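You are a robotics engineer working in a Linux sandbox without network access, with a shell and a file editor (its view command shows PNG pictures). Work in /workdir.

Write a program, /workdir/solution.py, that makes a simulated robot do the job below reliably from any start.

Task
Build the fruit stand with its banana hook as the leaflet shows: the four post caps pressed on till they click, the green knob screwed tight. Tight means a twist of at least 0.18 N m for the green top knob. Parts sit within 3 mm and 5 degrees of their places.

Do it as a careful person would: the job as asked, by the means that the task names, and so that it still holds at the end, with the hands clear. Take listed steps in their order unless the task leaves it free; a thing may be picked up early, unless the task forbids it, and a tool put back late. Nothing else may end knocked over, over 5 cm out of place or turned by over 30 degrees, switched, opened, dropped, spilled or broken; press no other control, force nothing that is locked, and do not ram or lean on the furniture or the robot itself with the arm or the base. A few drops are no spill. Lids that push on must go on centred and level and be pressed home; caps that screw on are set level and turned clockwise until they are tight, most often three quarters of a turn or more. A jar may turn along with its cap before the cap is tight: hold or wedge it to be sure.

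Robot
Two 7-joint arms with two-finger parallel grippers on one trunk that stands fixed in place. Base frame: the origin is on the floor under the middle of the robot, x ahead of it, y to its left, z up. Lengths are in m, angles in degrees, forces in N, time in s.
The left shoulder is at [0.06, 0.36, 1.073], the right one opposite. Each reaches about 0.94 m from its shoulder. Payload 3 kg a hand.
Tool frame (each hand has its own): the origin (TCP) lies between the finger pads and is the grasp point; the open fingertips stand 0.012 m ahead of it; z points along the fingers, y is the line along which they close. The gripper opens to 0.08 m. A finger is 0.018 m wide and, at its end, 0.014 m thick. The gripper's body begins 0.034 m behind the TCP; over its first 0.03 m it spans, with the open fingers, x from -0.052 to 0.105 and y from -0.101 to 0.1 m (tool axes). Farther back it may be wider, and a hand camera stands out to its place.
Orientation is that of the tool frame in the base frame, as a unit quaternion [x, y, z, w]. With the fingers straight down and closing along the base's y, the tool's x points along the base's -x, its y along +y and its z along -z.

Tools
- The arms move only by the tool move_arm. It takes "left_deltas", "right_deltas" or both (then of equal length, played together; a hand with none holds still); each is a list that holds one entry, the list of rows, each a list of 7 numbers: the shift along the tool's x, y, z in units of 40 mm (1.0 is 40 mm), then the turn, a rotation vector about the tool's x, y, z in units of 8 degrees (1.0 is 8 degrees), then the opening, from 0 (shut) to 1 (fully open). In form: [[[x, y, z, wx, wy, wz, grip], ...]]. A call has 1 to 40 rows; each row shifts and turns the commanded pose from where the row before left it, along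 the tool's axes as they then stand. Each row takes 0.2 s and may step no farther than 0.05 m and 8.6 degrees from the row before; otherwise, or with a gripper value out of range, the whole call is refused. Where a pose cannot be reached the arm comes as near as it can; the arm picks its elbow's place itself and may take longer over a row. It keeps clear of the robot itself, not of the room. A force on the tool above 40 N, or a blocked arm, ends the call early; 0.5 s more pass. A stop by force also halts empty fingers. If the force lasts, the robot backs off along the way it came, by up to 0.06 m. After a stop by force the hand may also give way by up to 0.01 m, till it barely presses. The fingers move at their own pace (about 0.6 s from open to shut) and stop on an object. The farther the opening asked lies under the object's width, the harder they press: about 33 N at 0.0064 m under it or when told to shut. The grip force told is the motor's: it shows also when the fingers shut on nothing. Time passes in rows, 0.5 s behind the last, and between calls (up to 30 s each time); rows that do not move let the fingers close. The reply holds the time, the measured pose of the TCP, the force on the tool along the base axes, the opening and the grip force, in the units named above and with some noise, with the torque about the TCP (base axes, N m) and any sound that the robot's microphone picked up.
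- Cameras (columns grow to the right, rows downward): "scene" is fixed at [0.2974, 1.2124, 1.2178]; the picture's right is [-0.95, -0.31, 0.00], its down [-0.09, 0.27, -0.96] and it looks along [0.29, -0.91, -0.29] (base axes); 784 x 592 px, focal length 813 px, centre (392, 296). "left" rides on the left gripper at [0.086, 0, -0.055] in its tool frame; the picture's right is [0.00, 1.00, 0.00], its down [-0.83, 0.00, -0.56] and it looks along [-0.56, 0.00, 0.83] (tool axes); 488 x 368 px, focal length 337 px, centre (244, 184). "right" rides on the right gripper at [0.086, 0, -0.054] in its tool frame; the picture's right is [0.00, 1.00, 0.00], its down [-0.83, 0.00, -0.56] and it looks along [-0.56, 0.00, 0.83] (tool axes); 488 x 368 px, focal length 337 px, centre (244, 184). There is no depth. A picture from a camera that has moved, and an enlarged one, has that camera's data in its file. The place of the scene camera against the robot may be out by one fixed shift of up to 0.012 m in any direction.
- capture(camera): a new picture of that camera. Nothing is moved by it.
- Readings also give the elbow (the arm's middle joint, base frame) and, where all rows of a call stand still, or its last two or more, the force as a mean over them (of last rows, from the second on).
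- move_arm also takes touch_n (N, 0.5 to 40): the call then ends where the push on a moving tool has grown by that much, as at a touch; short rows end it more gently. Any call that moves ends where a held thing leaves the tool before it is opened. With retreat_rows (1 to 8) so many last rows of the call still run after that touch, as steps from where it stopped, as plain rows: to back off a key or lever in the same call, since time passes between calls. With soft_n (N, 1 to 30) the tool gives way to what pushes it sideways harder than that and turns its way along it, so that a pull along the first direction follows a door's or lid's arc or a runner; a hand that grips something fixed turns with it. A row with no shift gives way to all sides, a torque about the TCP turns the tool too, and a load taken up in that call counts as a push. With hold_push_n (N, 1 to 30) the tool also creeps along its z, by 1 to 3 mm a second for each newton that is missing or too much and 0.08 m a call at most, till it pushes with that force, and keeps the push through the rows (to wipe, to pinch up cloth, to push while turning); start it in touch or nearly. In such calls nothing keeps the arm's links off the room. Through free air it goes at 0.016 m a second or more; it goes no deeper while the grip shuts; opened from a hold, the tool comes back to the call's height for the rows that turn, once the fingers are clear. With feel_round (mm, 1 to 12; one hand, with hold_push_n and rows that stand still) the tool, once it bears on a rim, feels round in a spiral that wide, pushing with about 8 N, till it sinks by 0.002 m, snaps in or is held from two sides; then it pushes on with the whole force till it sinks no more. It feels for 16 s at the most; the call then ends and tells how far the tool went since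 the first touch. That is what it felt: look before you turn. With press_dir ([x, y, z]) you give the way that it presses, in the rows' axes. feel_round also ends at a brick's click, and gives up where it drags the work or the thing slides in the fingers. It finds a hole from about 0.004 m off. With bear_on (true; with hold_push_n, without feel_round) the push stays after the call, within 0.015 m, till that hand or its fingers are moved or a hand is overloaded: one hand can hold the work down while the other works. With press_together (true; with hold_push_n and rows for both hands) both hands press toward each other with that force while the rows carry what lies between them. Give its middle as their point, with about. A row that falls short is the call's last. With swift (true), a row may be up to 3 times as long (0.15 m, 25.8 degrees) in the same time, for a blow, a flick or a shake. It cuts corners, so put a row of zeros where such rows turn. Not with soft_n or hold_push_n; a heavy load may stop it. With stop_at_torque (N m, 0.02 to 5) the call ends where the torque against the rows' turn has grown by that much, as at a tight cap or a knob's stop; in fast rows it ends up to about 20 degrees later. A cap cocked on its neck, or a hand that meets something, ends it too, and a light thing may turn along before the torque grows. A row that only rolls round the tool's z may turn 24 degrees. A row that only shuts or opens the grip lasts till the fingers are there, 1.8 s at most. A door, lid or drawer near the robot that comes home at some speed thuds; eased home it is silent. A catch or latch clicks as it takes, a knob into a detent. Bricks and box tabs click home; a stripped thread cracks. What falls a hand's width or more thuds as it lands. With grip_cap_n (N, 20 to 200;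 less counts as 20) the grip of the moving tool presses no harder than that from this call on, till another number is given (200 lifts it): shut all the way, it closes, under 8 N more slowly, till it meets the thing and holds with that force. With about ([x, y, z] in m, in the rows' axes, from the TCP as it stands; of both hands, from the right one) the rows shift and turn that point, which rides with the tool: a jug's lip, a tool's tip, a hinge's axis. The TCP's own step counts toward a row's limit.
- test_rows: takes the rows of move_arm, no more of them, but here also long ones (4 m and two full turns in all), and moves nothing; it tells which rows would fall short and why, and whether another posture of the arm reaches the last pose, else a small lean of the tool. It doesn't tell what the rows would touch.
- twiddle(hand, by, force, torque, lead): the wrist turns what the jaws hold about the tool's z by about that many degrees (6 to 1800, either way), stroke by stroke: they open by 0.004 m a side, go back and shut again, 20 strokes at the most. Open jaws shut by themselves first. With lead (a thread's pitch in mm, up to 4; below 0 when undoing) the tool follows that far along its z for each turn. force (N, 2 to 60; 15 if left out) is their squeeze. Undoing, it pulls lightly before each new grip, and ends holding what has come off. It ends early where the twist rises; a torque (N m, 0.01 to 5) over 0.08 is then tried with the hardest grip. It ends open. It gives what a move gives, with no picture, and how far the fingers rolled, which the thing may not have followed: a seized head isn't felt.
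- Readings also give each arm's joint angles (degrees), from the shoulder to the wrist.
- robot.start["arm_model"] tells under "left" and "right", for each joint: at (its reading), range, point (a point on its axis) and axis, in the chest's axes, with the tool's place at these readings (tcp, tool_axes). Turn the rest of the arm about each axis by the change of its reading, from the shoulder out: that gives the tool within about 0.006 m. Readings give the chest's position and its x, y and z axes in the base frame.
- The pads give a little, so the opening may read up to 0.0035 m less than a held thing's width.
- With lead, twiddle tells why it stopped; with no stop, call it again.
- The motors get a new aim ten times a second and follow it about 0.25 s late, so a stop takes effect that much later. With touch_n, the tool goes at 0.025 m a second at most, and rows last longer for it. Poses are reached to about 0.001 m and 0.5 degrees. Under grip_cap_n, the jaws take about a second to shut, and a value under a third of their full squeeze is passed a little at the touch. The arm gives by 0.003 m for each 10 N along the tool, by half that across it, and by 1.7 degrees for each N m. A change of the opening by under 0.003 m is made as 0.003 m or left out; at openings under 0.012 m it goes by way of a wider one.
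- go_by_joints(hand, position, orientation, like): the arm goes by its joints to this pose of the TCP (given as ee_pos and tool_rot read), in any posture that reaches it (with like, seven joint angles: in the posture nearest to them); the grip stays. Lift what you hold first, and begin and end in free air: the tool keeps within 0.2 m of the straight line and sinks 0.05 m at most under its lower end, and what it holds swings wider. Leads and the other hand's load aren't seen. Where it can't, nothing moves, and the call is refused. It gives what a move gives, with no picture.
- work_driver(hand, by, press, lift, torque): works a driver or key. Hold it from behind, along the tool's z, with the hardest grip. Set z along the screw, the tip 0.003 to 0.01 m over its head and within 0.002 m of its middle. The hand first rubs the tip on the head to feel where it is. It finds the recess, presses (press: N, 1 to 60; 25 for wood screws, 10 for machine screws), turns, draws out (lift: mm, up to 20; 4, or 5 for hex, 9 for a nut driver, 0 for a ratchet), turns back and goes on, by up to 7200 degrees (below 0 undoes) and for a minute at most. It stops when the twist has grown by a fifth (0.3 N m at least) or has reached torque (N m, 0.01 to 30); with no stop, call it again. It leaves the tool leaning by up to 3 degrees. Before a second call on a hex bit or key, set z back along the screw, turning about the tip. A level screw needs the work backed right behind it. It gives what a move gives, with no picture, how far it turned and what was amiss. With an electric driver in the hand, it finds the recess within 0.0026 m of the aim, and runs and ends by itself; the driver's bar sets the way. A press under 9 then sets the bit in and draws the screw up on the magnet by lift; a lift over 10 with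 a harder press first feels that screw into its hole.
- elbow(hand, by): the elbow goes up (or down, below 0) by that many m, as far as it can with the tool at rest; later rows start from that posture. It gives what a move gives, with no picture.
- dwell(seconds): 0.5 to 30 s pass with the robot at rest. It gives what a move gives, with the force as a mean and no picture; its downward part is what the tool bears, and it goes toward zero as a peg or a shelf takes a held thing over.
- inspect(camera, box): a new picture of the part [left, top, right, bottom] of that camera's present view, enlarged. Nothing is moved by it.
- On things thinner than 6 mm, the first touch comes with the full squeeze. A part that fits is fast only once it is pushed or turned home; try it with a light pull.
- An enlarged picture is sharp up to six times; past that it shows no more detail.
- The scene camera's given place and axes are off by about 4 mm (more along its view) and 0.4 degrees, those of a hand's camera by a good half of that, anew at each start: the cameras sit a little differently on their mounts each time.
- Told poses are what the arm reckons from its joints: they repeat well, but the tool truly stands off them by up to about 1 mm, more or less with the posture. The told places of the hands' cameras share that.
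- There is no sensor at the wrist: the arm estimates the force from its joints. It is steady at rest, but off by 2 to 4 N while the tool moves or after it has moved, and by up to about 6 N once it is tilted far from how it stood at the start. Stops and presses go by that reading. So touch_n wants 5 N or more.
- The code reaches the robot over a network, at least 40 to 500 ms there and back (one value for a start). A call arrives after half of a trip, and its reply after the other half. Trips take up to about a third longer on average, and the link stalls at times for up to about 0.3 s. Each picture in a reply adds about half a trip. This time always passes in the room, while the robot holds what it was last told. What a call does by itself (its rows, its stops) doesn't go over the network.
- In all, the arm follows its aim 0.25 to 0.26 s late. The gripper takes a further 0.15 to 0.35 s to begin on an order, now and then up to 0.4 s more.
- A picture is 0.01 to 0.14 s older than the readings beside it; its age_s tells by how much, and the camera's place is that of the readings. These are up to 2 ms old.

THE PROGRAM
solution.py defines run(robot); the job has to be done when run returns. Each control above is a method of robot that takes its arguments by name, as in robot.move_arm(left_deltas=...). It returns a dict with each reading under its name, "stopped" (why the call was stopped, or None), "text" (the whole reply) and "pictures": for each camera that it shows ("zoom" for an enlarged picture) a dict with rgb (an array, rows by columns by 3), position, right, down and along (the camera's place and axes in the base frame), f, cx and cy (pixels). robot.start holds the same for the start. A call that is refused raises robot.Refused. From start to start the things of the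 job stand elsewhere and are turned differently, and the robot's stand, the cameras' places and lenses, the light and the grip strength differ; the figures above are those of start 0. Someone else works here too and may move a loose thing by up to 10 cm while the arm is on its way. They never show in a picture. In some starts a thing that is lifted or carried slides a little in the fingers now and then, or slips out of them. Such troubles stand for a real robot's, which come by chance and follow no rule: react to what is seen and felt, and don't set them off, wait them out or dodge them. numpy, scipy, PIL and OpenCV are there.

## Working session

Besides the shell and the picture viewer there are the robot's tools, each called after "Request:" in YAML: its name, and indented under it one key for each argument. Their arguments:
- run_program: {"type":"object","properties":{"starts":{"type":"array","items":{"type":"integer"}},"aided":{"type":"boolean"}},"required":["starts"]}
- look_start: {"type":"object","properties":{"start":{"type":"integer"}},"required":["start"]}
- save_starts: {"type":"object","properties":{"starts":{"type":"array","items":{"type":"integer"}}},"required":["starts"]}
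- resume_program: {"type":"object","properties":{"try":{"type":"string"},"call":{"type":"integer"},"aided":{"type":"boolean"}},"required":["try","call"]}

Start 0 reads:
t: 0.0
left_ee_pos: [0.5768, 0.2076, 1.0112]
left_tool_rot: [0.0, 1.0, 0.0, 0.0]
left_wrist_force: [0.0, 0.0, 0.0]
left_wrist_torque: [0.0, 0.0, 0.0]
left_grip_width: 0.08
left_finger_force: 0.0
left_joint angles: [11.7, 2.4, 4.8, 124.9, -0.3, 52.7, 16.7]
left_elbow: [0.1522, 0.3338, 1.3851]
right_ee_pos: [0.5072, -0.1542, 1.0612]
right_tool_rot: [0.0, 1.0, 0.0, 0.0]
right_wrist_force: [0.0, 0.0, 0.0]
right_wrist_torque: [0.0, 0.0, 0.0]
right_grip_width: 0.08
right_finger_force: 0.0
right_joint angles: [18.7, -8.8, 5.8, 130.2, 1.0, 58.6, 24.0]
right_elbow: [0.0881, -0.3419, 1.3981]
chest position: [-0.0001, -0.0, 1.0729]
chest axes: [[1.0, 0.0, 0.0], [0.0, 1.0, 0.0], [0.0, 0.0, 1.0]]
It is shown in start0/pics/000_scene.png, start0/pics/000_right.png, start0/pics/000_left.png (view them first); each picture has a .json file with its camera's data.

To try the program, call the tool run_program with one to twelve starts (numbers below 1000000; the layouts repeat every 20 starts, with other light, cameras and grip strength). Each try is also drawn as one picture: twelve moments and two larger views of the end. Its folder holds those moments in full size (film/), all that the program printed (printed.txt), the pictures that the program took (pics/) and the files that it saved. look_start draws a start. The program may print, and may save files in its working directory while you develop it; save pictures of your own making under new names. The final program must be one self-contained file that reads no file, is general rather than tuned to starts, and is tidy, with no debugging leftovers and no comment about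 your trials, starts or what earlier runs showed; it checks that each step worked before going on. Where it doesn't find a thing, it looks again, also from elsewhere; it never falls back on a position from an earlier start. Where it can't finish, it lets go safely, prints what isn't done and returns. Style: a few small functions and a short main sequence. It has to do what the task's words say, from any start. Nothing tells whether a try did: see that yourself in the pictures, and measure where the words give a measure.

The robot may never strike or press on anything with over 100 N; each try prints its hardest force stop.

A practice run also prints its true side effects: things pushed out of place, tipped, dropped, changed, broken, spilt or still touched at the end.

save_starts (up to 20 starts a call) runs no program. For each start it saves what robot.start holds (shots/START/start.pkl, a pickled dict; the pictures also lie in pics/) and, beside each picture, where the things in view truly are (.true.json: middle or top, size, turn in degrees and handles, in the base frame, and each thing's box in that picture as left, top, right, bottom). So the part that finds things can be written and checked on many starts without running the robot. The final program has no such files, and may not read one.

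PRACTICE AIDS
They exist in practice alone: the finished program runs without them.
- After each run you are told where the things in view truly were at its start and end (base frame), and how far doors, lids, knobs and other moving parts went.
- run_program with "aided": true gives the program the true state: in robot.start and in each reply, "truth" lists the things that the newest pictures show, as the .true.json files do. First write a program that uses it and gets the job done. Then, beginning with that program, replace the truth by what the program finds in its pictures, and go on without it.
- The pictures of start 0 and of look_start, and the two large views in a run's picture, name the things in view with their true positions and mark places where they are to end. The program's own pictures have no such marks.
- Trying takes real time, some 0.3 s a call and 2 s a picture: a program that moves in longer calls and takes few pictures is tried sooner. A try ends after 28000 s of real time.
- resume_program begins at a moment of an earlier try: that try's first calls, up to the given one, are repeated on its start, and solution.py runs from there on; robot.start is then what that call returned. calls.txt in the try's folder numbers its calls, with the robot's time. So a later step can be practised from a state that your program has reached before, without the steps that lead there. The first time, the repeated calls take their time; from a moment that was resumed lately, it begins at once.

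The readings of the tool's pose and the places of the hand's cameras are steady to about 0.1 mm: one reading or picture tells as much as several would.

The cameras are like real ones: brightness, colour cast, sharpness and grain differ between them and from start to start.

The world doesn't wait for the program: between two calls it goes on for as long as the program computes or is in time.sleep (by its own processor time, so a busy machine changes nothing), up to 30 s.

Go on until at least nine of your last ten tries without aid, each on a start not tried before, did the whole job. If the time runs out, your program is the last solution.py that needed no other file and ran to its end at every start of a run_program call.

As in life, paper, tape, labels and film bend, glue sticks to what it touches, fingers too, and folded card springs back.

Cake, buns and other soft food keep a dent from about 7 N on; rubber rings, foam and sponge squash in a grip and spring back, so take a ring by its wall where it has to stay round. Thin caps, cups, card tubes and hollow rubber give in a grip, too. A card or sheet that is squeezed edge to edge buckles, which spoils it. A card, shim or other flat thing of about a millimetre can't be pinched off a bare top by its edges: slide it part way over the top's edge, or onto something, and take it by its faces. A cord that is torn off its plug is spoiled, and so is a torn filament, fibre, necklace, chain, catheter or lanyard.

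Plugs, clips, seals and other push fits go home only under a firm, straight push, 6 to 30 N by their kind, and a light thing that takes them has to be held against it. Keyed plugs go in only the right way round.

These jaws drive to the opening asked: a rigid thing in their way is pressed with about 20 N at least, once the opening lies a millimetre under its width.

```bash
cd /workdir; ls -laR . | head -50; cat start0/pics/*.json; nproc; python3 -V
```

```text
.:
total 16
drwxr-xr-x  4 agent agent 4096 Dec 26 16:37 .
drwxr-xr-x 22 root  root  4096 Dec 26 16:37 ..
drwxr-xr-x  2 agent agent 4096 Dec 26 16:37 pics
drwxr-xr-x  3 agent agent 4096 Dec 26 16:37 start0

./pics:
total 8
drwxr-xr-x 2 agent agent 4096 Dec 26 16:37 .
drwxr-xr-x 4 agent agent 4096 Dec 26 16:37 ..

./start0:
total 12
drwxr-xr-x 3 agent agent 4096 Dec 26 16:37 .
drwxr-xr-x 4 agent agent 4096 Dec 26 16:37 ..
drwxr-xr-x 2 agent agent 4096 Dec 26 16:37 pics

./start0/pics:
total 1084
drwxr-xr-x 2 agent agent   4096 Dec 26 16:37 .
drwxr-xr-x 3 agent agent   4096 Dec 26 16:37 ..
-rw-r--r-- 1 agent agent    197 Jan  1  1970 000_left.json
-rw-r--r-- 1 agent agent 278323 Jan  1  1970 000_left.png
-rw-r--r-- 1 agent agent    198 Jan  1  1970 000_right.json
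-rw-r--r-- 1 agent agent 208946 Jan  1  1970 000_right.png
-rw-r--r-- 1 agent agent    199 Jan  1  1970 000_scene.json
-rw-r--r-- 1 agent agent 597430 Jan  1  1970 000_scene.png
{"position": [0.4904, 0.2089, 1.0661], "right": [0.0005, 1.0, -0.0001], "down": [0.8268, -0.0004, 0.5625], "along": [0.5625, -0.0004, -0.8268], "f": 337.0, "cx": 244.0, "cy": 184.0, "age_s": 0.024}{"position": [0.4222, -0.1542, 1.1158], "right": [0.0014, 1.0, -0.0008], "down": [0.8265, -0.0007, 0.5629], "along": [0.5629, -0.0014, -0.8265], "f": 337.0, "cx": 244.0, "cy": 184.0, "age_s": 0.029}{"position": [0.2974, 1.2124, 1.2178], "right": [-0.9519, -0.3063, 0.0], "down": [-0.0883, 0.2744, -0.9575], "along": [0.2933, -0.9115, -0.2883], "f": 813.3, "cx": 392.0, "cy": 296.0, "age_s": 0.034}2
Python 3.13.15
```

View /workdir/start0/pics/000_scene.png

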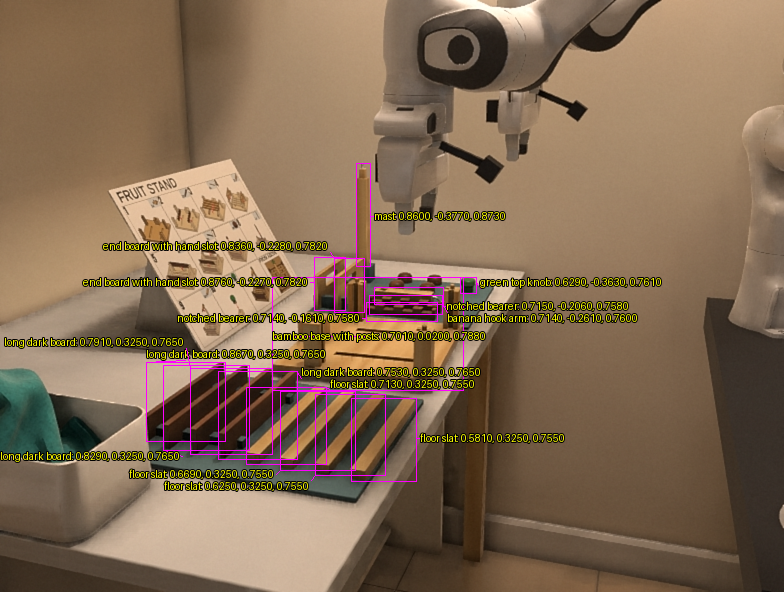

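View /workdir/start0/pics/000_right.png

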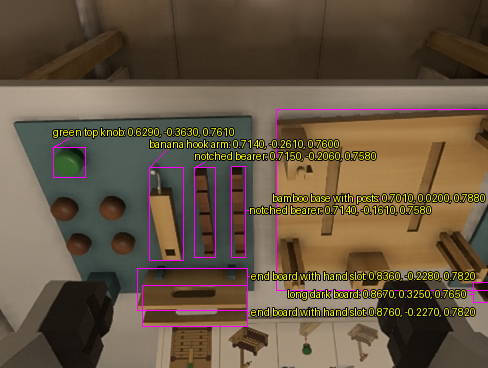

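View /workdir/start0/pics/000_left.png

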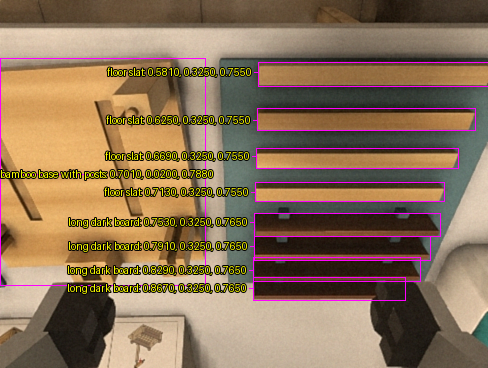

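Request:
save_starts:
  starts: [0,1,2,3,4,5,6,7,8,9,10,11,12,13,14,15,16,17,18,19]

```text
shots/0: start.pkl, pics/000_scene.true.json, pics/000_right.true.json, pics/000_left.true.json
shots/1: start.pkl, pics/000_scene.true.json, pics/000_right.true.json, pics/000_left.true.json
shots/2: start.pkl, pics/000_scene.true.json, pics/000_right.true.json, pics/000_left.true.json
shots/3: start.pkl, pics/000_scene.true.json, pics/000_right.true.json, pics/000_left.true.json
shots/4: start.pkl, pics/000_scene.true.json, pics/000_right.true.json, pics/000_left.true.json
shots/5: start.pkl, pics/000_scene.true.json, pics/000_right.true.json, pics/000_left.true.json
shots/6: start.pkl, pics/000_scene.true.json, pics/000_right.true.json, pics/000_left.true.json
shots/7: start.pkl, pics/000_scene.true.json, pics/000_right.true.json, pics/000_left.true.json
shots/8: start.pkl, pics/000_scene.true.json, pics/000_right.true.json, pics/000_left.true.json
shots/9: start.pkl, pics/000_scene.true.json, pics/000_right.true.json, pics/000_left.true.json
shots/10: start.pkl, pics/000_scene.true.json, pics/000_right.true.json, pics/000_left.true.json
shots/11: start.pkl, pics/000_scene.true.json, pics/000_right.true.json, pics/000_left.true.json
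shots/12: start.pkl, pics/000_scene.true.json, pics/000_right.true.json, pics/000_left.true.json
shots/13: start.pkl, pics/000_scene.true.json, pics/000_right.true.json, pics/000_left.true.json
shots/14: start.pkl, pics/000_scene.true.json, pics/000_right.true.json, pics/000_left.true.json
shots/15: start.pkl, pics/000_scene.true.json, pics/000_right.true.json, pics/000_left.true.json
shots/16: start.pkl, pics/000_scene.true.json, pics/000_right.true.json, pics/000_left.true.json
shots/17: start.pkl, pics/000_scene.true.json, pics/000_right.true.json, pics/000_left.true.json
shots/18: start.pkl, pics/000_scene.true.json, pics/000_right.true.json, pics/000_left.true.json
shots/19: start.pkl, pics/000_scene.true.json, pics/000_right.true.json, pics/000_left.true.json
```

```bash
cd /workdir; ls shots shots/0 shots/0/pics; cat shots/0/pics/*scene*.true.json; python3 -c "
import pickle
d=pickle.load(open('shots/0/start.pkl','rb'))
for k,v in d.items():
    if k!='pictures': print(k,v)
"
```

```text
shots:
0
1
10
11
12
13
14
15
16
17
18
19
2
3
4
5
6
7
8
9

shots/0:
pics
start.pkl

shots/0/pics:
000_left.json
000_left.png
000_left.true.json
000_right.json
000_right.png
000_right.true.json
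000_scene.json
000_scene.png
000_scene.true.json
{"time_s": 0.0, "things": [{"name": "bamboo base with posts", "centre": [0.701, 0.02, 0.788], "size": [0.26, 0.25, 0.097], "yaw": -87.0, "tilt": 0, "foot_top_z": [0.74, 0.837], "box": [272, 277, 463, 390]}, {"name": "long dark board", "centre": [0.867, 0.325, 0.765], "size": [0.209, 0.008, 0.034], "yaw": -90.0, "tilt": 0, "foot_top_z": [0.748, 0.782], "box": [146, 362, 225, 441]}, {"name": "floor slat", "centre": [0.713, 0.325, 0.755], "size": [0.208, 0.018, 0.014], "yaw": -90.0, "tilt": 0, "foot_top_z": [0.748, 0.762], "box": [246, 387, 326, 464]}, {"name": "long dark board", "centre": [0.829, 0.325, 0.765], "size": [0.209, 0.008, 0.034], "yaw": -90.0, "tilt": 0, "foot_top_z": [0.748, 0.782], "box": [163, 365, 249, 450]}, {"name": "floor slat", "centre": [0.669, 0.325, 0.755], "size": [0.208, 0.018, 0.014], "yaw": -90.0, "tilt": 0, "foot_top_z": [0.748, 0.762], "box": [280, 391, 355, 470]}, {"name": "long dark board", "centre": [0.791, 0.325, 0.765], "size": [0.209, 0.008, 0.034], "yaw": -90.0, "tilt": 0, "foot_top_z": [0.748, 0.782], "box": [190, 368, 272, 454]}, {"name": "floor slat", "centre": [0.625, 0.325, 0.755], "size": [0.208, 0.018, 0.014], "yaw": -90.0, "tilt": 0, "foot_top_z": [0.748, 0.762], "box": [315, 394, 385, 475]}, {"name": "long dark board", "centre": [0.753, 0.325, 0.765], "size": [0.209, 0.008, 0.034], "yaw": -90.0, "tilt": 0, "foot_top_z": [0.748, 0.782], "box": [218, 371, 297, 459]}, {"name": "floor slat", "centre": [0.581, 0.325, 0.755], "size": [0.208, 0.018, 0.014], "yaw": -90.0, "tilt": 0, "foot_top_z": [0.748, 0.762], "box": [351, 398, 416, 481]}, {"name": "end board with hand slot", "centre": [0.876, -0.227, 0.782], "size": [0.155, 0.008, 0.068], "yaw": -89.0, "tilt": 0, "foot_top_z": [0.748,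 0.816], "box": [314, 257, 345, 310]}, {"name": "notched bearer", "centre": [0.714, -0.161, 0.758], "size": [0.014, 0.14, 0.021], "yaw": -89.0, "tilt": 0, "foot_top_z": [0.748, 0.769], "box": [366, 302, 437, 321]}, {"name": "end board with hand slot", "centre": [0.836, -0.228, 0.782], "size": [0.155, 0.008, 0.068], "yaw": -89.0, "tilt": 0, "foot_top_z": [0.748, 0.816], "box": [334, 258, 364, 312]}, {"name": "notched bearer", "centre": [0.715, -0.206, 0.758], "size": [0.014, 0.14, 0.021], "yaw": -89.0, "tilt": 0, "foot_top_z": [0.748, 0.769], "box": [369, 295, 442, 314]}, {"name": "mast", "centre": [0.86, -0.377, 0.873], "size": [0.022, 0.022, 0.251], "yaw": -89.0, "tilt": 0, "foot_top_z": [0.748, 0.999], "box": [356, 163, 370, 266]}, {"name": "banana hook arm", "centre": [0.714, -0.261, 0.76], "size": [0.026, 0.156, 0.024], "yaw": -89.0, "tilt": 0, "foot_top_z": [0.748, 0.772], "box": [374, 287, 443, 304]}, {"name": "green top knob", "centre": [0.629, -0.363, 0.761], "size": [0.032, 0.032, 0.027], "yaw": -89.0, "tilt": 0, "foot_top_z": [0.748, 0.775], "box": [460, 277, 476, 293]}]}stopped None
text t: 0.0
left_ee_pos: [0.5768, 0.2076, 1.0112]
left_tool_rot: [0.0, 1.0, 0.0, 0.0]
left_wrist_force: [0.0, 0.0, 0.0]
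left_wrist_torque: [0.0, 0.0, 0.0]
left_grip_width: 0.08
left_finger_force: 0.0
left_joint angles: [11.7, 2.4, 4.8, 124.9, -0.3, 52.7, 16.7]
left_elbow: [0.1522, 0.3338, 1.3851]
right_ee_pos: [0.5072, -0.1542, 1.0612]
right_tool_rot: [0.0, 1.0, 0.0, 0.0]
right_wrist_force: [0.0, 0.0, 0.0]
right_wrist_torque: [0.0, 0.0, 0.0]
right_grip_width: 0.08
right_finger_force: 0.0
right_joint angles: [18.7, -8.8, 5.8, 130.2, 1.0, 58.6, 24.0]
right_elbow: [0.0881, -0.3419, 1.3981]
chest position: [-0.0001, -0.0, 1.0729]
chest axes: [[1.0, 0.0, 0.0], [0.0, 1.0, 0.0], [0.0, 0.0, 1.0]]
t 0.0
left_ee_pos [0.5768, 0.2076, 1.0112]
left_tool_rot [0.0, 1.0, 0.0, 0.0]
left_wrist_force [0.0, 0.0, 0.0]
left_wrist_torque [0.0, 0.0, 0.0]
left_grip_width 0.08
left_finger_force 0.0
left_joint angles [11.7, 2.4, 4.8, 124.9, -0.3, 52.7, 16.7]
left_elbow [0.1522, 0.3338, 1.3851]
right_ee_pos [0.5072, -0.1542, 1.0612]
right_tool_rot [0.0, 1.0, 0.0, 0.0]
right_wrist_force [0.0, 0.0, 0.0]
right_wrist_torque [0.0, 0.0, 0.0]
right_grip_width 0.08
right_finger_force 0.0
right_joint angles [18.7, -8.8, 5.8, 130.2, 1.0, 58.6, 24.0]
right_elbow [0.0881, -0.3419, 1.3981]
chest position [-0.0001, -0.0, 1.0729]
chest axes [[1.0, 0.0, 0.0], [0.0, 1.0, 0.0], [0.0, 0.0, 1.0]]
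arm_model {'left': {'at': [11.66, 2.38, 4.82, 124.93, -0.25, 52.72, 16.66], 'range': [[-164.0, 164.0], [-99.0, 99.0], [-164.0, 164.0], [6.0, 174.0], [-164.0, 164.0], [-33.0, 179.0], [-209.0, 119.0]], 'point': [[0.06, 0.36, 0.0], [0.06, 0.36, 0.0], [0.0728, 0.3574, 0.3157], [0.1519, 0.334, 0.3123], [0.4926, 0.2326, 0.1452], [0.4926, 0.2326, 0.1452], [0.5769, 0.2075, 0.0382]], 'axis': [[0.0, 0.0, -1.0], [0.202, 0.9794, 0.0], [-0.0406, 0.0084, -0.9991], [0.2836, 0.959, -0.0035], [-0.7622, 0.2276, 0.606], [0.2861, 0.9582, 0.0], [0.0003, -0.0001, 1.0]], 'slides': [False, False, False, False, False, False, False], 'tcp': [0.5768, 0.2075, -0.0618], 'tool_axes': [[-1.0, -0.0006, 0.0003], [-0.0006, 1.0, 0.0001], [-0.0003, 0.0001, -1.0]]}, 'right': {'at': [18.73, -8.81, 5.81, 130.16, 1.0, 58.57, 23.96], 'range': [[-164.0, 164.0], [-99.0, 99.0], [-164.0, 164.0], [6.0, 174.0], [-164.0, 164.0], [-33.0, 179.0], [-209.0, 119.0]], 'point': [[0.06, -0.36, 0.0], [0.06, -0.36, 0.0], [0.0142, -0.3755, 0.3123], [0.0883, -0.3416, 0.3248], [0.4266, -0.1899, 0.1952], [0.4266, -0.1899, 0.1952], [0.5071, -0.1542, 0.0883]], 'axis': [[0.0, 0.0, 1.0], [-0.3211, 0.9471, 0.0], [-0.145, -0.0492, 0.9882], [-0.4141, 0.9101, -0.0155], [0.7803, 0.3462, -0.5209], [-0.4059, 0.9139, -0.0006], [0.0008, -0.0003, -1.0]], 'slides': [False, False, False, False, False, False, False], 'tcp': [0.5072, -0.1542, -0.0117], 'tool_axes': [[-1.0, 0.0002, -0.0008], [0.0002, 1.0, -0.0003], [0.0008, -0.0003, -1.0]]}}
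```

```bash
cd /workdir; python3 - <<'E'
import json,pickle
for s in range(20):
    seen={}
    for c in ['scene','left','right']:
        for t in json.load(open(f'shots/{s}/pics/000_{c}.true.json'))['things']:
            seen[(t['name'],tuple(t['centre']))]=t
    d=pickle.load(open(f'shots/{s}/start.pkl','rb'))
    print('==',s,d['left_ee_pos'],d['right_ee_pos'],d['chest position'],[round(d['pictures'][c]['f']) for c in d['pictures']], d['pictures']['scene']['position'])
    for k in sorted(seen):
        t=seen[k]
        if s<3 or t['name'] in('bamboo base with posts','mast'):print('  ',t['name'],t['centre'],t['size'],t['yaw'],t['foot_top_z'],{k:v for k,v in t.items() if k not in('name','centre','size','yaw','foot_top_z','box','tilt')})
E
python3 - <<'E'
from PIL import Image
for c,(w,h) in dict(scene=(392,296),left=(390,294),right=(390,294)).items():
    im=Image.new('RGB',(w*5,h*4))
    for s in range(20):
        im.paste(Image.open(f'/workdir/shots/{s}/pics/000_{c}.png').resize((w,h)),((s%5)*w,(s//5)*h))
    im.save(f'/workdir/pics/all_{c}.png')
E
```

```text
== 0 [0.5768, 0.2076, 1.0112] [0.5072, -0.1542, 1.0612] [-0.0001, -0.0, 1.0729] [813, 337, 337] [0.2974 1.2124 1.2178]
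   bamboo base with posts [0.701, 0.02, 0.788] [0.26, 0.25, 0.097] -87.0 [0.74, 0.837] {}
   banana hook arm [0.714, -0.261, 0.76] [0.026, 0.156, 0.024] -89.0 [0.748, 0.772] {}
   end board with hand slot [0.836, -0.228, 0.782] [0.155, 0.008, 0.068] -89.0 [0.748, 0.816] {}
   end board with hand slot [0.876, -0.227, 0.782] [0.155, 0.008, 0.068] -89.0 [0.748, 0.816] {}
   floor slat [0.581, 0.325, 0.755] [0.208, 0.018, 0.014] -90.0 [0.748, 0.762] {}
   floor slat [0.625, 0.325, 0.755] [0.208, 0.018, 0.014] -90.0 [0.748, 0.762] {}
   floor slat [0.669, 0.325, 0.755] [0.208, 0.018, 0.014] -90.0 [0.748, 0.762] {}
   floor slat [0.713, 0.325, 0.755] [0.208, 0.018, 0.014] -90.0 [0.748, 0.762] {}
   green top knob [0.629, -0.363, 0.761] [0.032, 0.032, 0.027] -89.0 [0.748, 0.775] {}
   long dark board [0.753, 0.325, 0.765] [0.209, 0.008, 0.034] -90.0 [0.748, 0.782] {}
   long dark board [0.791, 0.325, 0.765] [0.209, 0.008, 0.034] -90.0 [0.748, 0.782] {}
   long dark board [0.829, 0.325, 0.765] [0.209, 0.008, 0.034] -90.0 [0.748, 0.782] {}
   long dark board [0.867, 0.325, 0.765] [0.209, 0.008, 0.034] -90.0 [0.748, 0.782] {}
   mast [0.86, -0.377, 0.873] [0.022, 0.022, 0.251] -89.0 [0.748, 0.999] {}
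   notched bearer [0.714, -0.161, 0.758] [0.014, 0.14, 0.021] -89.0 [0.748, 0.769] {}
   notched bearer [0.715, -0.206, 0.758] [0.014, 0.14, 0.021] -89.0 [0.748, 0.769] {}
== 1 [0.6347, 0.2751, 1.0481] [0.6172, -0.2713, 1.0697] [-0.0, -0.0001, 1.0731] [713, 337, 337] [0.3508 0.8147 1.1861]
   bamboo base with posts [0.718, 0.021, 0.788] [0.26, 0.25, 0.097] -90.0 [0.74, 0.837] {}
   banana hook arm [0.701, -0.265, 0.76] [0.026, 0.156, 0.024] -88.0 [0.748, 0.772] {}
   end board with hand slot [0.822, -0.232, 0.782] [0.155, 0.008, 0.068] -88.0 [0.748, 0.816] {}
   end board with hand slot [0.862, -0.231, 0.782] [0.155, 0.008, 0.068] -88.0 [0.748, 0.816] {}
   floor slat [0.578, 0.318, 0.755] [0.208, 0.018, 0.014] -92.0 [0.748, 0.762] {}
   floor slat [0.622, 0.316, 0.755] [0.208, 0.018, 0.014] -92.0 [0.748, 0.762] {}
   floor slat [0.666, 0.314, 0.755] [0.208, 0.018, 0.014] -92.0 [0.748, 0.762] {}
   floor slat [0.71, 0.313, 0.755] [0.208, 0.018, 0.014] -92.0 [0.748, 0.762] {}
   green top knob [0.616, -0.368, 0.761] [0.032, 0.032, 0.027] -88.0 [0.748, 0.775] {}
   long dark board [0.75, 0.311, 0.765] [0.209, 0.008, 0.034] -92.0 [0.748, 0.782] {}
   long dark board [0.788, 0.31, 0.765] [0.209, 0.008, 0.034] -92.0 [0.748, 0.782] {}
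   long dark board [0.826, 0.309, 0.765] [0.209, 0.008, 0.034] -92.0 [0.748, 0.782] {}
   long dark board [0.864, 0.307, 0.765] [0.209, 0.008, 0.034] -92.0 [0.748, 0.782] {}
   mast [0.847, -0.381, 0.873] [0.022, 0.022, 0.251] -88.0 [0.748, 0.999] {}
   notched bearer [0.701, -0.165, 0.758] [0.014, 0.14, 0.021] -88.0 [0.748, 0.769] {}
   notched bearer [0.702, -0.21, 0.758] [0.014, 0.14, 0.021] -88.0 [0.748, 0.769] {}
== 2 [0.5857, 0.2066, 1.0355] [0.48, -0.1927, 1.0322] [0.0002, 0.0001, 1.0728] [813, 337, 337] [0.3703 1.2308 1.1963]
   bamboo base with posts [0.767, 0.017, 0.788] [0.26, 0.25, 0.097] -88.0 [0.74, 0.837] {}
   banana hook arm [0.703, -0.265, 0.76] [0.026, 0.156, 0.024] -90.0 [0.748, 0.772] {}
   end board with hand slot [0.825, -0.235, 0.782] [0.155, 0.008, 0.068] -90.0 [0.748, 0.816] {}
   end board with hand slot [0.865, -0.235, 0.782] [0.155, 0.008, 0.068] -90.0 [0.748, 0.816] {}
   floor slat [0.581, 0.325, 0.755] [0.208, 0.018, 0.014] -90.0 [0.748, 0.762] {}
   floor slat [0.625, 0.325, 0.755] [0.208, 0.018, 0.014] -90.0 [0.748, 0.762] {}
   floor slat [0.669, 0.325, 0.755] [0.208, 0.018, 0.014] -90.0 [0.748, 0.762] {}
   floor slat [0.713, 0.325, 0.755] [0.208, 0.018, 0.014] -90.0 [0.748, 0.762] {}
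   green top knob [0.615, -0.365, 0.761] [0.032, 0.032, 0.027] -90.0 [0.748, 0.775] {}
   long dark board [0.753, 0.325, 0.765] [0.209, 0.008, 0.034] -90.0 [0.748, 0.782] {}
   long dark board [0.791, 0.325, 0.765] [0.209, 0.008, 0.034] -90.0 [0.748, 0.782] {}
   long dark board [0.829, 0.325, 0.765] [0.209, 0.008, 0.034] -90.0 [0.748, 0.782] {}
   long dark board [0.867, 0.325, 0.765] [0.209, 0.008, 0.034] -90.0 [0.748, 0.782] {}
   mast [0.845, -0.385, 0.873] [0.022, 0.022, 0.251] -90.0 [0.748, 0.999] {}
   notched bearer [0.705, -0.21, 0.758] [0.014, 0.14, 0.021] -90.0 [0.748, 0.769] {}
   notched bearer [0.705, -0.165, 0.758] [0.014, 0.14, 0.021] -90.0 [0.748, 0.769] {}
== 3 [0.6331, 0.2695, 1.0324] [0.5615, -0.2259, 1.0791] [-0.0, -0.0001, 1.073] [764, 337, 337] [0.1183 0.7168 1.1935]
   bamboo base with posts [0.75, 0.01, 0.788] [0.26, 0.25, 0.097] -93.0 [0.74, 0.837] {}
   mast [0.845, -0.385, 0.873] [0.022, 0.022, 0.251] -90.0 [0.748, 0.999] {}
== 4 [0.5575, 0.2364, 1.0323] [0.6469, -0.1937, 1.0739] [-0.0001, 0.0, 1.0729] [813, 337, 337] [0.2954 1.1814 1.2496]
   bamboo base with posts [0.716, 0.017, 0.788] [0.26, 0.25, 0.097] -90.0 [0.74, 0.837] {}
   mast [0.854, -0.386, 0.873] [0.022, 0.022, 0.251] -86.0 [0.748, 0.999] {}
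== 5 [0.4695, 0.2176, 1.0053] [0.5857, -0.2382, 1.0455] [0.0002, 0.0001, 1.073] [813, 337, 337] [-0.1179  0.9541  1.1977]
   bamboo base with posts [0.745, 0.034, 0.788] [0.26, 0.25, 0.097] -90.0 [0.74, 0.837] {}
   mast [0.844, -0.381, 0.873] [0.022, 0.022, 0.251] -89.0 [0.748, 0.999] {}
== 6 [0.5461, 0.2653, 1.0867] [0.5974, -0.2014, 1.0155] [-0.0001, 0.0, 1.073] [696, 337, 337] [0.3198 0.8454 1.0657]
   bamboo base with posts [0.723, 0.008, 0.788] [0.26, 0.25, 0.097] -91.0 [0.74, 0.837] {}
   mast [0.865, -0.388, 0.873] [0.022, 0.022, 0.251] -87.0 [0.748, 0.999] {}
== 7 [0.5522, 0.2013, 1.0786] [0.5436, -0.1686, 1.0352] [0.0001, 0.0001, 1.0732] [765, 337, 337] [0.0537 0.6261 1.2804]
   bamboo base with posts [0.735, 0.02, 0.788] [0.26, 0.25, 0.097] -90.0 [0.74, 0.837] {}
   mast [0.838, -0.381, 0.873] [0.022, 0.022, 0.251] -91.0 [0.748, 0.999] {}
== 8 [0.5691, 0.213, 1.0498] [0.6269, -0.2349, 1.0456] [0.0002, 0.0, 1.073] [728, 337, 337] [0.3651 0.8541 1.1662]
   bamboo base with posts [0.749, 0.034, 0.788] [0.26, 0.25, 0.097] -90.0 [0.74, 0.837] {}
   mast [0.845, -0.382, 0.873] [0.022, 0.022, 0.251] -92.0 [0.748, 0.999] {}
== 9 [0.6281, 0.2346, 1.0292] [0.6715, -0.1889, 1.0965] [-0.0, 0.0, 1.073] [813, 337, 337] [0.0292 1.0167 1.3631]
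   bamboo base with posts [0.787, 0.013, 0.788] [0.26, 0.25, 0.097] -89.0 [0.74, 0.837] {}
   mast [0.845, -0.385, 0.873] [0.022, 0.022, 0.251] -90.0 [0.748, 0.999] {}
== 10 [0.5682, 0.3043, 1.0542] [0.505, -0.2247, 0.9954] [0.0, -0.0, 1.0729] [813, 337, 337] [0.5792 1.2055 1.3837]
   bamboo base with posts [0.76, 0.023, 0.788] [0.26, 0.25, 0.097] -88.0 [0.74, 0.837] {}
   mast [0.841, -0.377, 0.873] [0.022, 0.022, 0.251] -89.0 [0.748, 0.999] {}
== 11 [0.5641, 0.3278, 1.0375] [0.5332, -0.1704, 0.9922] [-0.0002, 0.0001, 1.0728] [813, 337, 337] [0.2439 1.1948 1.2525]
   bamboo base with posts [0.762, 0.013, 0.788] [0.26, 0.25, 0.097] -88.0 [0.74, 0.837] {}
   mast [0.839, -0.389, 0.873] [0.022, 0.022, 0.251] -93.0 [0.748, 0.999] {}
== 12 [0.6441, 0.2389, 1.033] [0.6457, -0.1917, 1.0241] [0.0001, -0.0, 1.0732] [813, 337, 337] [0.0781 1.0749 1.3623]
   bamboo base with posts [0.735, 0.02, 0.788] [0.26, 0.25, 0.097] -90.0 [0.74, 0.837] {}
   mast [0.863, -0.386, 0.873] [0.022, 0.022, 0.251] -87.0 [0.748, 0.999] {}
== 13 [0.5505, 0.2316, 1.0332] [0.5235, -0.1554, 1.0121] [-0.0001, -0.0001, 1.073] [781, 337, 337] [0.137  0.7487 1.0944]
   bamboo base with posts [0.785, 0.012, 0.788] [0.26, 0.25, 0.097] -87.0 [0.74, 0.837] {}
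   mast [0.864, -0.383, 0.873] [0.022, 0.022, 0.251] -88.0 [0.748, 0.999] {}
== 14 [0.5962, 0.2924, 1.0504] [0.5021, -0.231, 1.0821] [0.0002, 0.0, 1.073] [722, 337, 337] [0.3121 0.7978 1.2607]
   bamboo base with posts [0.77, 0.019, 0.788] [0.26, 0.25, 0.097] -86.0 [0.74, 0.837] {}
   mast [0.855, -0.38, 0.873] [0.022, 0.022, 0.251] -86.0 [0.748, 0.999] {}
== 15 [0.6041, 0.2337, 1.0488] [0.6395, -0.2607, 0.9957] [-0.0, 0.0001, 1.073] [813, 337, 337] [0.207  1.1326 1.3404]
   bamboo base with posts [0.746, 0.024, 0.788] [0.26, 0.25, 0.097] -89.0 [0.74, 0.837] {}
   mast [0.851, -0.386, 0.873] [0.022, 0.022, 0.251] -87.0 [0.748, 0.999] {}
== 16 [0.5122, 0.2537, 0.9959] [0.6646, -0.1828, 1.0785] [0.0, -0.0002, 1.073] [715, 337, 337] [0.3094 0.8358 1.1219]
   bamboo base with posts [0.71, 0.033, 0.788] [0.26, 0.25, 0.097] -89.0 [0.74, 0.837] {}
   mast [0.845, -0.385, 0.873] [0.022, 0.022, 0.251] -90.0 [0.748, 0.999] {}
== 17 [0.5268, 0.2459, 1.0866] [0.6657, -0.1864, 1.0255] [0.0001, 0.0, 1.0733] [696, 337, 337] [0.4294 0.8802 1.2364]
   bamboo base with posts [0.72, 0.029, 0.788] [0.26, 0.25, 0.097] -90.0 [0.74, 0.837] {}
   mast [0.845, -0.385, 0.873] [0.022, 0.022, 0.251] -90.0 [0.748, 0.999] {}
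== 18 [0.5479, 0.2175, 1.0273] [0.6089, -0.1773, 1.0384] [0.0001, 0.0, 1.073] [813, 337, 337] [0.0058 1.0822 1.1778]
   bamboo base with posts [0.764, 0.033, 0.788] [0.26, 0.25, 0.097] -87.0 [0.74, 0.837] {}
   mast [0.845, -0.385, 0.873] [0.022, 0.022, 0.251] -90.0 [0.748, 0.999] {}
== 19 [0.4487, 0.262, 1.0723] [0.5734, -0.1823, 1.0524] [-0.0, 0.0, 1.073] [685, 337, 337] [0.5111 0.8585 1.2841]
   bamboo base with posts [0.788, 0.02, 0.788] [0.26, 0.25, 0.097] -96.0 [0.74, 0.837] {}
   mast [0.845, -0.385, 0.873] [0.022, 0.022, 0.251] -90.0 [0.748, 0.999] {}
```

View /workdir/pics/all_scene.png

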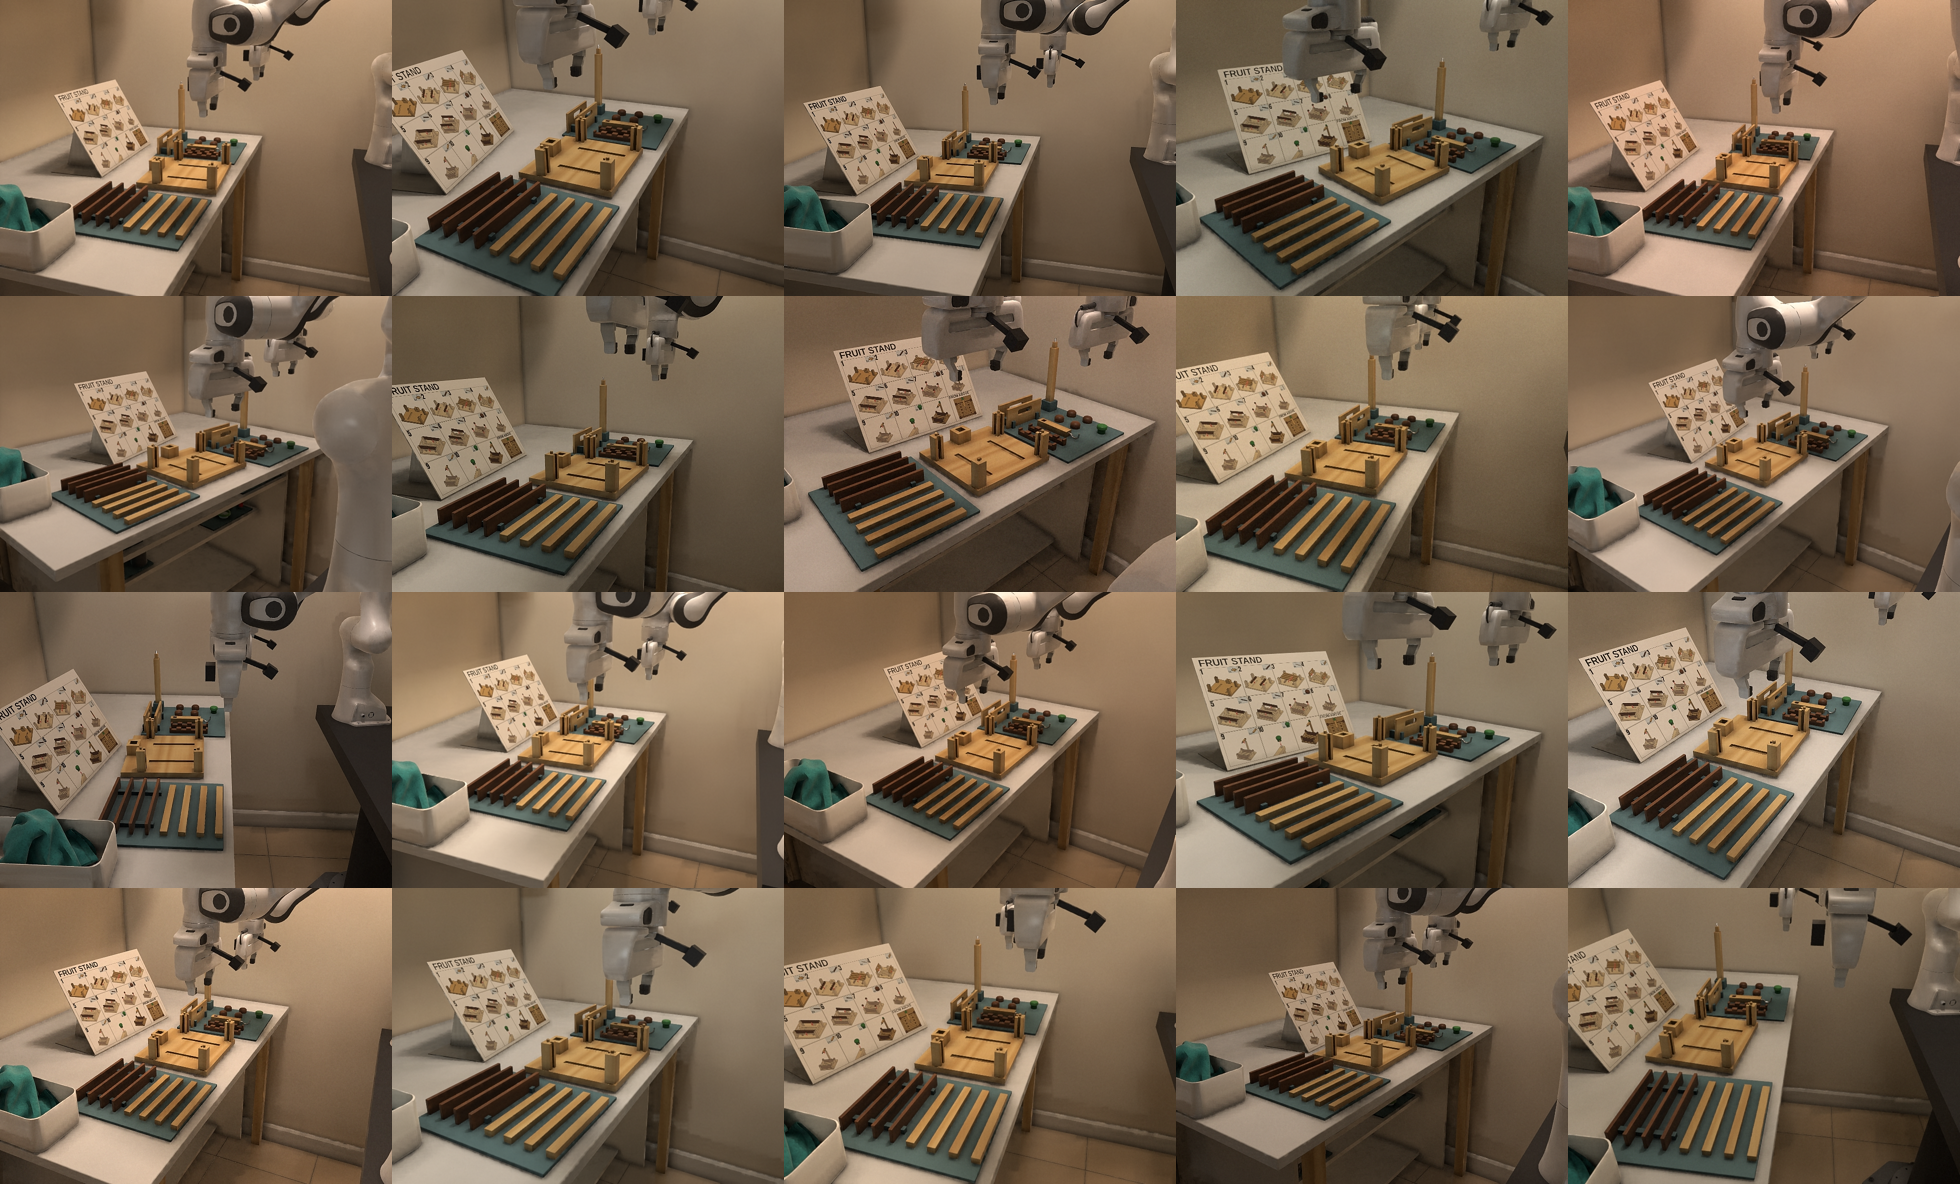

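```bash
cd /workdir; cat > solution.py <<'E'
def run(robot):
    for box in ([40,110,400,380],[40,120,200,240],[170,120,330,240],[60,190,220,310],[200,190,360,310],[80,260,240,380],[220,250,380,370],[250,270,560,440],[400,200,680,380]):
        r=robot.inspect(camera='scene',box=box)
        print(r['text']); print({k:v for k,v in r['pictures']['zoom'].items() if k!='rgb'}, r['pictures']['zoom']['rgb'].shape)
    print(robot.start.get('truth'))
    print([a for a in dir(robot) if not a.startswith('_')])
E
```

```text
(no output)
```

Request:
run_program:
  starts: [13]
  aided: true

```text
start 13: the program ran to its end; ended at 4 s after 9 calls; force stops 0; side effects: none; picture: runs/002_start13/film.png
truly, at the start (base frame, m): bamboo base with posts middle [0.785, 0.012, 0.788], turned -87.0 degrees; long dark board middle [0.861, 0.307, 0.765], turned -91.0 degrees; floor slat middle [0.707, 0.309, 0.755], turned -91.0 degrees; long dark board middle [0.823, 0.307, 0.765], turned -91.0 degrees; floor slat middle [0.663, 0.309, 0.755], turned -91.0 degrees; long dark board middle [0.785, 0.308, 0.765], turned -91.0 degrees; floor slat middle [0.619, 0.31, 0.755], turned -91.0 degrees; long dark board middle [0.747, 0.308, 0.765], turned -91.0 degrees; floor slat middle [0.575, 0.31, 0.755], turned -91.0 degrees; end board with hand slot middle [0.88, -0.232, 0.782], turned -88.0 degrees; notched bearer middle [0.718, -0.167, 0.758], turned -88.0 degrees; end board with hand slot middle [0.84, -0.233, 0.782], turned -88.0 degrees; notched bearer middle [0.719, -0.212, 0.758], turned -88.0 degrees; mast middle [0.864, -0.383, 0.873], turned -88.0 degrees; banana hook arm middle [0.719, -0.267, 0.76], turned -88.0 degrees; green top knob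 middle [0.634, -0.37, 0.761], turned -88.0 degrees
truly, at the end (base frame, m): bamboo base with posts middle [0.785, 0.012, 0.788], turned -87.0 degrees; long dark board middle [0.861, 0.307, 0.765], turned -91.0 degrees; floor slat middle [0.707, 0.309, 0.755], turned -91.0 degrees; long dark board middle [0.823, 0.307, 0.765], turned -91.0 degrees; floor slat middle [0.663, 0.309, 0.755], turned -91.0 degrees; long dark board middle [0.785, 0.308, 0.765], turned -91.0 degrees; floor slat middle [0.619, 0.31, 0.755], turned -91.0 degrees; long dark board middle [0.747, 0.308, 0.765], turned -91.0 degrees; floor slat middle [0.575, 0.31, 0.755], turned -91.0 degrees; end board with hand slot middle [0.88, -0.232, 0.782], turned -88.0 degrees; notched bearer middle [0.718, -0.167, 0.758], turned -88.0 degrees; end board with hand slot middle [0.84, -0.233, 0.782], turned -88.0 degrees; notched bearer middle [0.719, -0.212, 0.758], turned -88.0 degrees; mast middle [0.864, -0.383, 0.873], turned -88.0 degrees; banana hook arm middle [0.719, -0.267, 0.76], turned -88.0 degrees; green top knob middle [0.634, -0.37, 0.761], turned -88.0 degrees
.9569]), 'along': array([ 0.6345, -0.7164, -0.2903]), 'f': 2187.5, 'cx': -22.4, 'cy': 312.8, 'age_s': 0.113} (592, 784, 3)
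[{'name': 'bamboo base with posts', 'centre': [0.785, 0.012, 0.788], 'size': [0.26, 0.25, 0.097], 'yaw': -87.0, 'tilt': 0, 'foot_top_z': [0.74, 0.837]}, {'name': 'long dark board', 'centre': [0.861, 0.307, 0.765], 'size': [0.209, 0.008, 0.034], 'yaw': -91.0, 'tilt': 0, 'foot_top_z': [0.748, 0.782]}, {'name': 'floor slat', 'centre': [0.707, 0.309, 0.755], 'size': [0.208, 0.018, 0.014], 'yaw': -91.0, 'tilt': 0, 'foot_top_z': [0.748, 0.762]}, {'name': 'long dark board', 'centre': [0.823, 0.307, 0.765], 'size': [0.209, 0.008, 0.034], 'yaw': -91.0, 'tilt': 0, 'foot_top_z': [0.748, 0.782]}, {'name': 'floor slat', 'centre': [0.663, 0.309, 0.755], 'size': [0.208, 0.018, 0.014], 'yaw': -91.0, 'tilt': 0, 'foot_top_z': [0.748, 0.762]}, {'name': 'long dark board', 'centre': [0.785, 0.308, 0.765], 'size': [0.209, 0.008, 0.034], 'yaw': -91.0, 'tilt': 0, 'foot_top_z': [0.748, 0.782]}, {'name': 'floor slat', 'centre': [0.619, 0.31, 0.755], 'size': [0.208, 0.018, 0.014], 'yaw': -91.0, 'tilt': 0, 'foot_top_z': [0.748, 0.762]}, {'name': 'long dark board', 'centre': [0.747, 0.308, 0.765], 'size': [0.209, 0.008, 0.034], 'yaw': -91.0, 'tilt': 0, 'foot_top_z': [0.748, 0.782]}, {'name': 'floor slat', 'centre': [0.575, 0.31, 0.755], 'size': [0.208, 0.018, 0.014], 'yaw': -91.0, 'tilt': 0, 'foot_top_z': [0.748, 0.762]}, {'name': 'end board with hand slot', 'centre': [0.88, -0.232, 0.782], 'size': [0.155, 0.008, 0.068], 'yaw': -88.0, 'tilt': 0, 'foot_top_z': [0.748, 0.816]}, {'name': 'notched bearer', 'centre': [0.718, -0.167, 0.758], 'size': [0.014, 0.14, 0.021], 'yaw': -88.0, 'tilt': 0, 'foot_top_z': [0.748, 0.769]}, {'name': 'end board with hand slot', 'centre': [0.84, -0.233, 0.782], 'size': [0.155, 0.008, 0.068], 'yaw': -88.0, 'tilt': 0, 'foot_top_z': [0.748, 0.816]}, {'name': 'notched bearer',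 'centre': [0.719, -0.212, 0.758], 'size': [0.014, 0.14, 0.021], 'yaw': -88.0, 'tilt': 0, 'foot_top_z': [0.748, 0.769]}, {'name': 'mast', 'centre': [0.864, -0.383, 0.873], 'size': [0.022, 0.022, 0.251], 'yaw': -88.0, 'tilt': 0, 'foot_top_z': [0.748, 0.999]}, {'name': 'banana hook arm', 'centre': [0.719, -0.267, 0.76], 'size': [0.026, 0.156, 0.024], 'yaw': -88.0, 'tilt': 0, 'foot_top_z': [0.748, 0.772]}, {'name': 'green top knob', 'centre': [0.634, -0.37, 0.761], 'size': [0.032, 0.032, 0.027], 'yaw': -88.0, 'tilt': 0, 'foot_top_z': [0.748, 0.775]}]
['Refused', 'start']
```

```bash
cd /workdir; ls -R runs/002_start13; head -c 1500 runs/002_start13/printed.txt; cat runs/002_start13/calls.txt
```

```text
runs/002_start13:
calls.txt
film
film.png
pics
printed.txt
solution.py

runs/002_start13/film:
00_0s.png
01_0s.png
02_0s.png
03_0s.png
04_0s.png
05_0s.png
06_4s.png
07_4s.png
08_4s.png
09_4s.png
10_4s.png
11_4s.png

runs/002_start13/pics:
000_left.json
000_left.png
000_right.json
000_right.png
000_scene.json
000_scene.png
001_zoom.json
001_zoom.png
002_zoom.json
002_zoom.png
003_zoom.json
003_zoom.png
004_zoom.json
004_zoom.png
005_zoom.json
005_zoom.png
006_zoom.json
006_zoom.png
007_zoom.json
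007_zoom.png
008_zoom.json
008_zoom.png
009_zoom.json
009_zoom.png
2.18 times; it has an f, cx and cy of its own
{'position': array([0.137 , 0.7487, 1.0944]), 'right': array([-0.7486, -0.663 ,  0.    ]), 'down': array([-0.1925,  0.2173, -0.9569]), 'along': array([ 0.6345, -0.7164, -0.2903]), 'f': 1701.4, 'cx': 766.6, 'cy': 407.1, 'age_s': 0.107} (592, 784, 3)
4.90 times; it has an f, cx and cy of its own
{'position': array([0.137 , 0.7487, 1.0944]), 'right': array([-0.7486, -0.663 ,  0.    ]), 'down': array([-0.1925,  0.2173, -0.9569]), 'along': array([ 0.6345, -0.7164, -0.2903]), 'f': 3828.1, 'cx': 1724.8, 'cy': 864.4, 'age_s': 0.086} (592, 784, 3)
4.90 times; it has an f, cx and cy of its own
{'position': array([0.137 , 0.7487, 1.0944]), 'right': array([-0.7486, -0.663 ,  0.    ]), 'down': array([-0.1925,  0.2173, -0.9569]), 'along': array([ 0.6345, -0.7164, -0.2903]), 'f': 3828.1, 'cx': 1087.8, 'cy': 864.4, 'age_s': 0.097} (592, 784, 3)
4.90 times; it has an f, cx and cy of its own
{'position': array([0.137 , 0.7487, 1.0944]), 'right': array([-0.7486, -0.663 ,  0.    ]), 'down': array([-0.1925,  0.2173, -0.9569]), 'along': array([ 0.6345, -0.7164, -0.2903]), 'f': 3828.1, 'cx': 1626.8, 'cy': 521.4, 'age_s': 0.099} (592, 784, 3)
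4.90 times; it has an f, cx and cy of its own
{'position': array([0.137 , 0.7487, 1.0944]), 'right': array([-0.7486, -0.663 ,  0.    ]), 'down': array([-0.1925,  0.2173, -0.9569]), 'along': array([ 0.6345, -0.7164, -0.2903]), 'f': 3828.1, 'cx': 940.8, 'cy': 521.4, 'age_s': 0.11} (592, 784, 3)
4.90 times; it has an f1 0.2 s inspect
2 0.6 s inspect
3 1.0 s inspect
4 1.4 s inspect
5 1.8 s inspect
6 2.2 s inspect
7 2.6 s inspect
8 3.0 s inspect
9 3.4 s inspect
```

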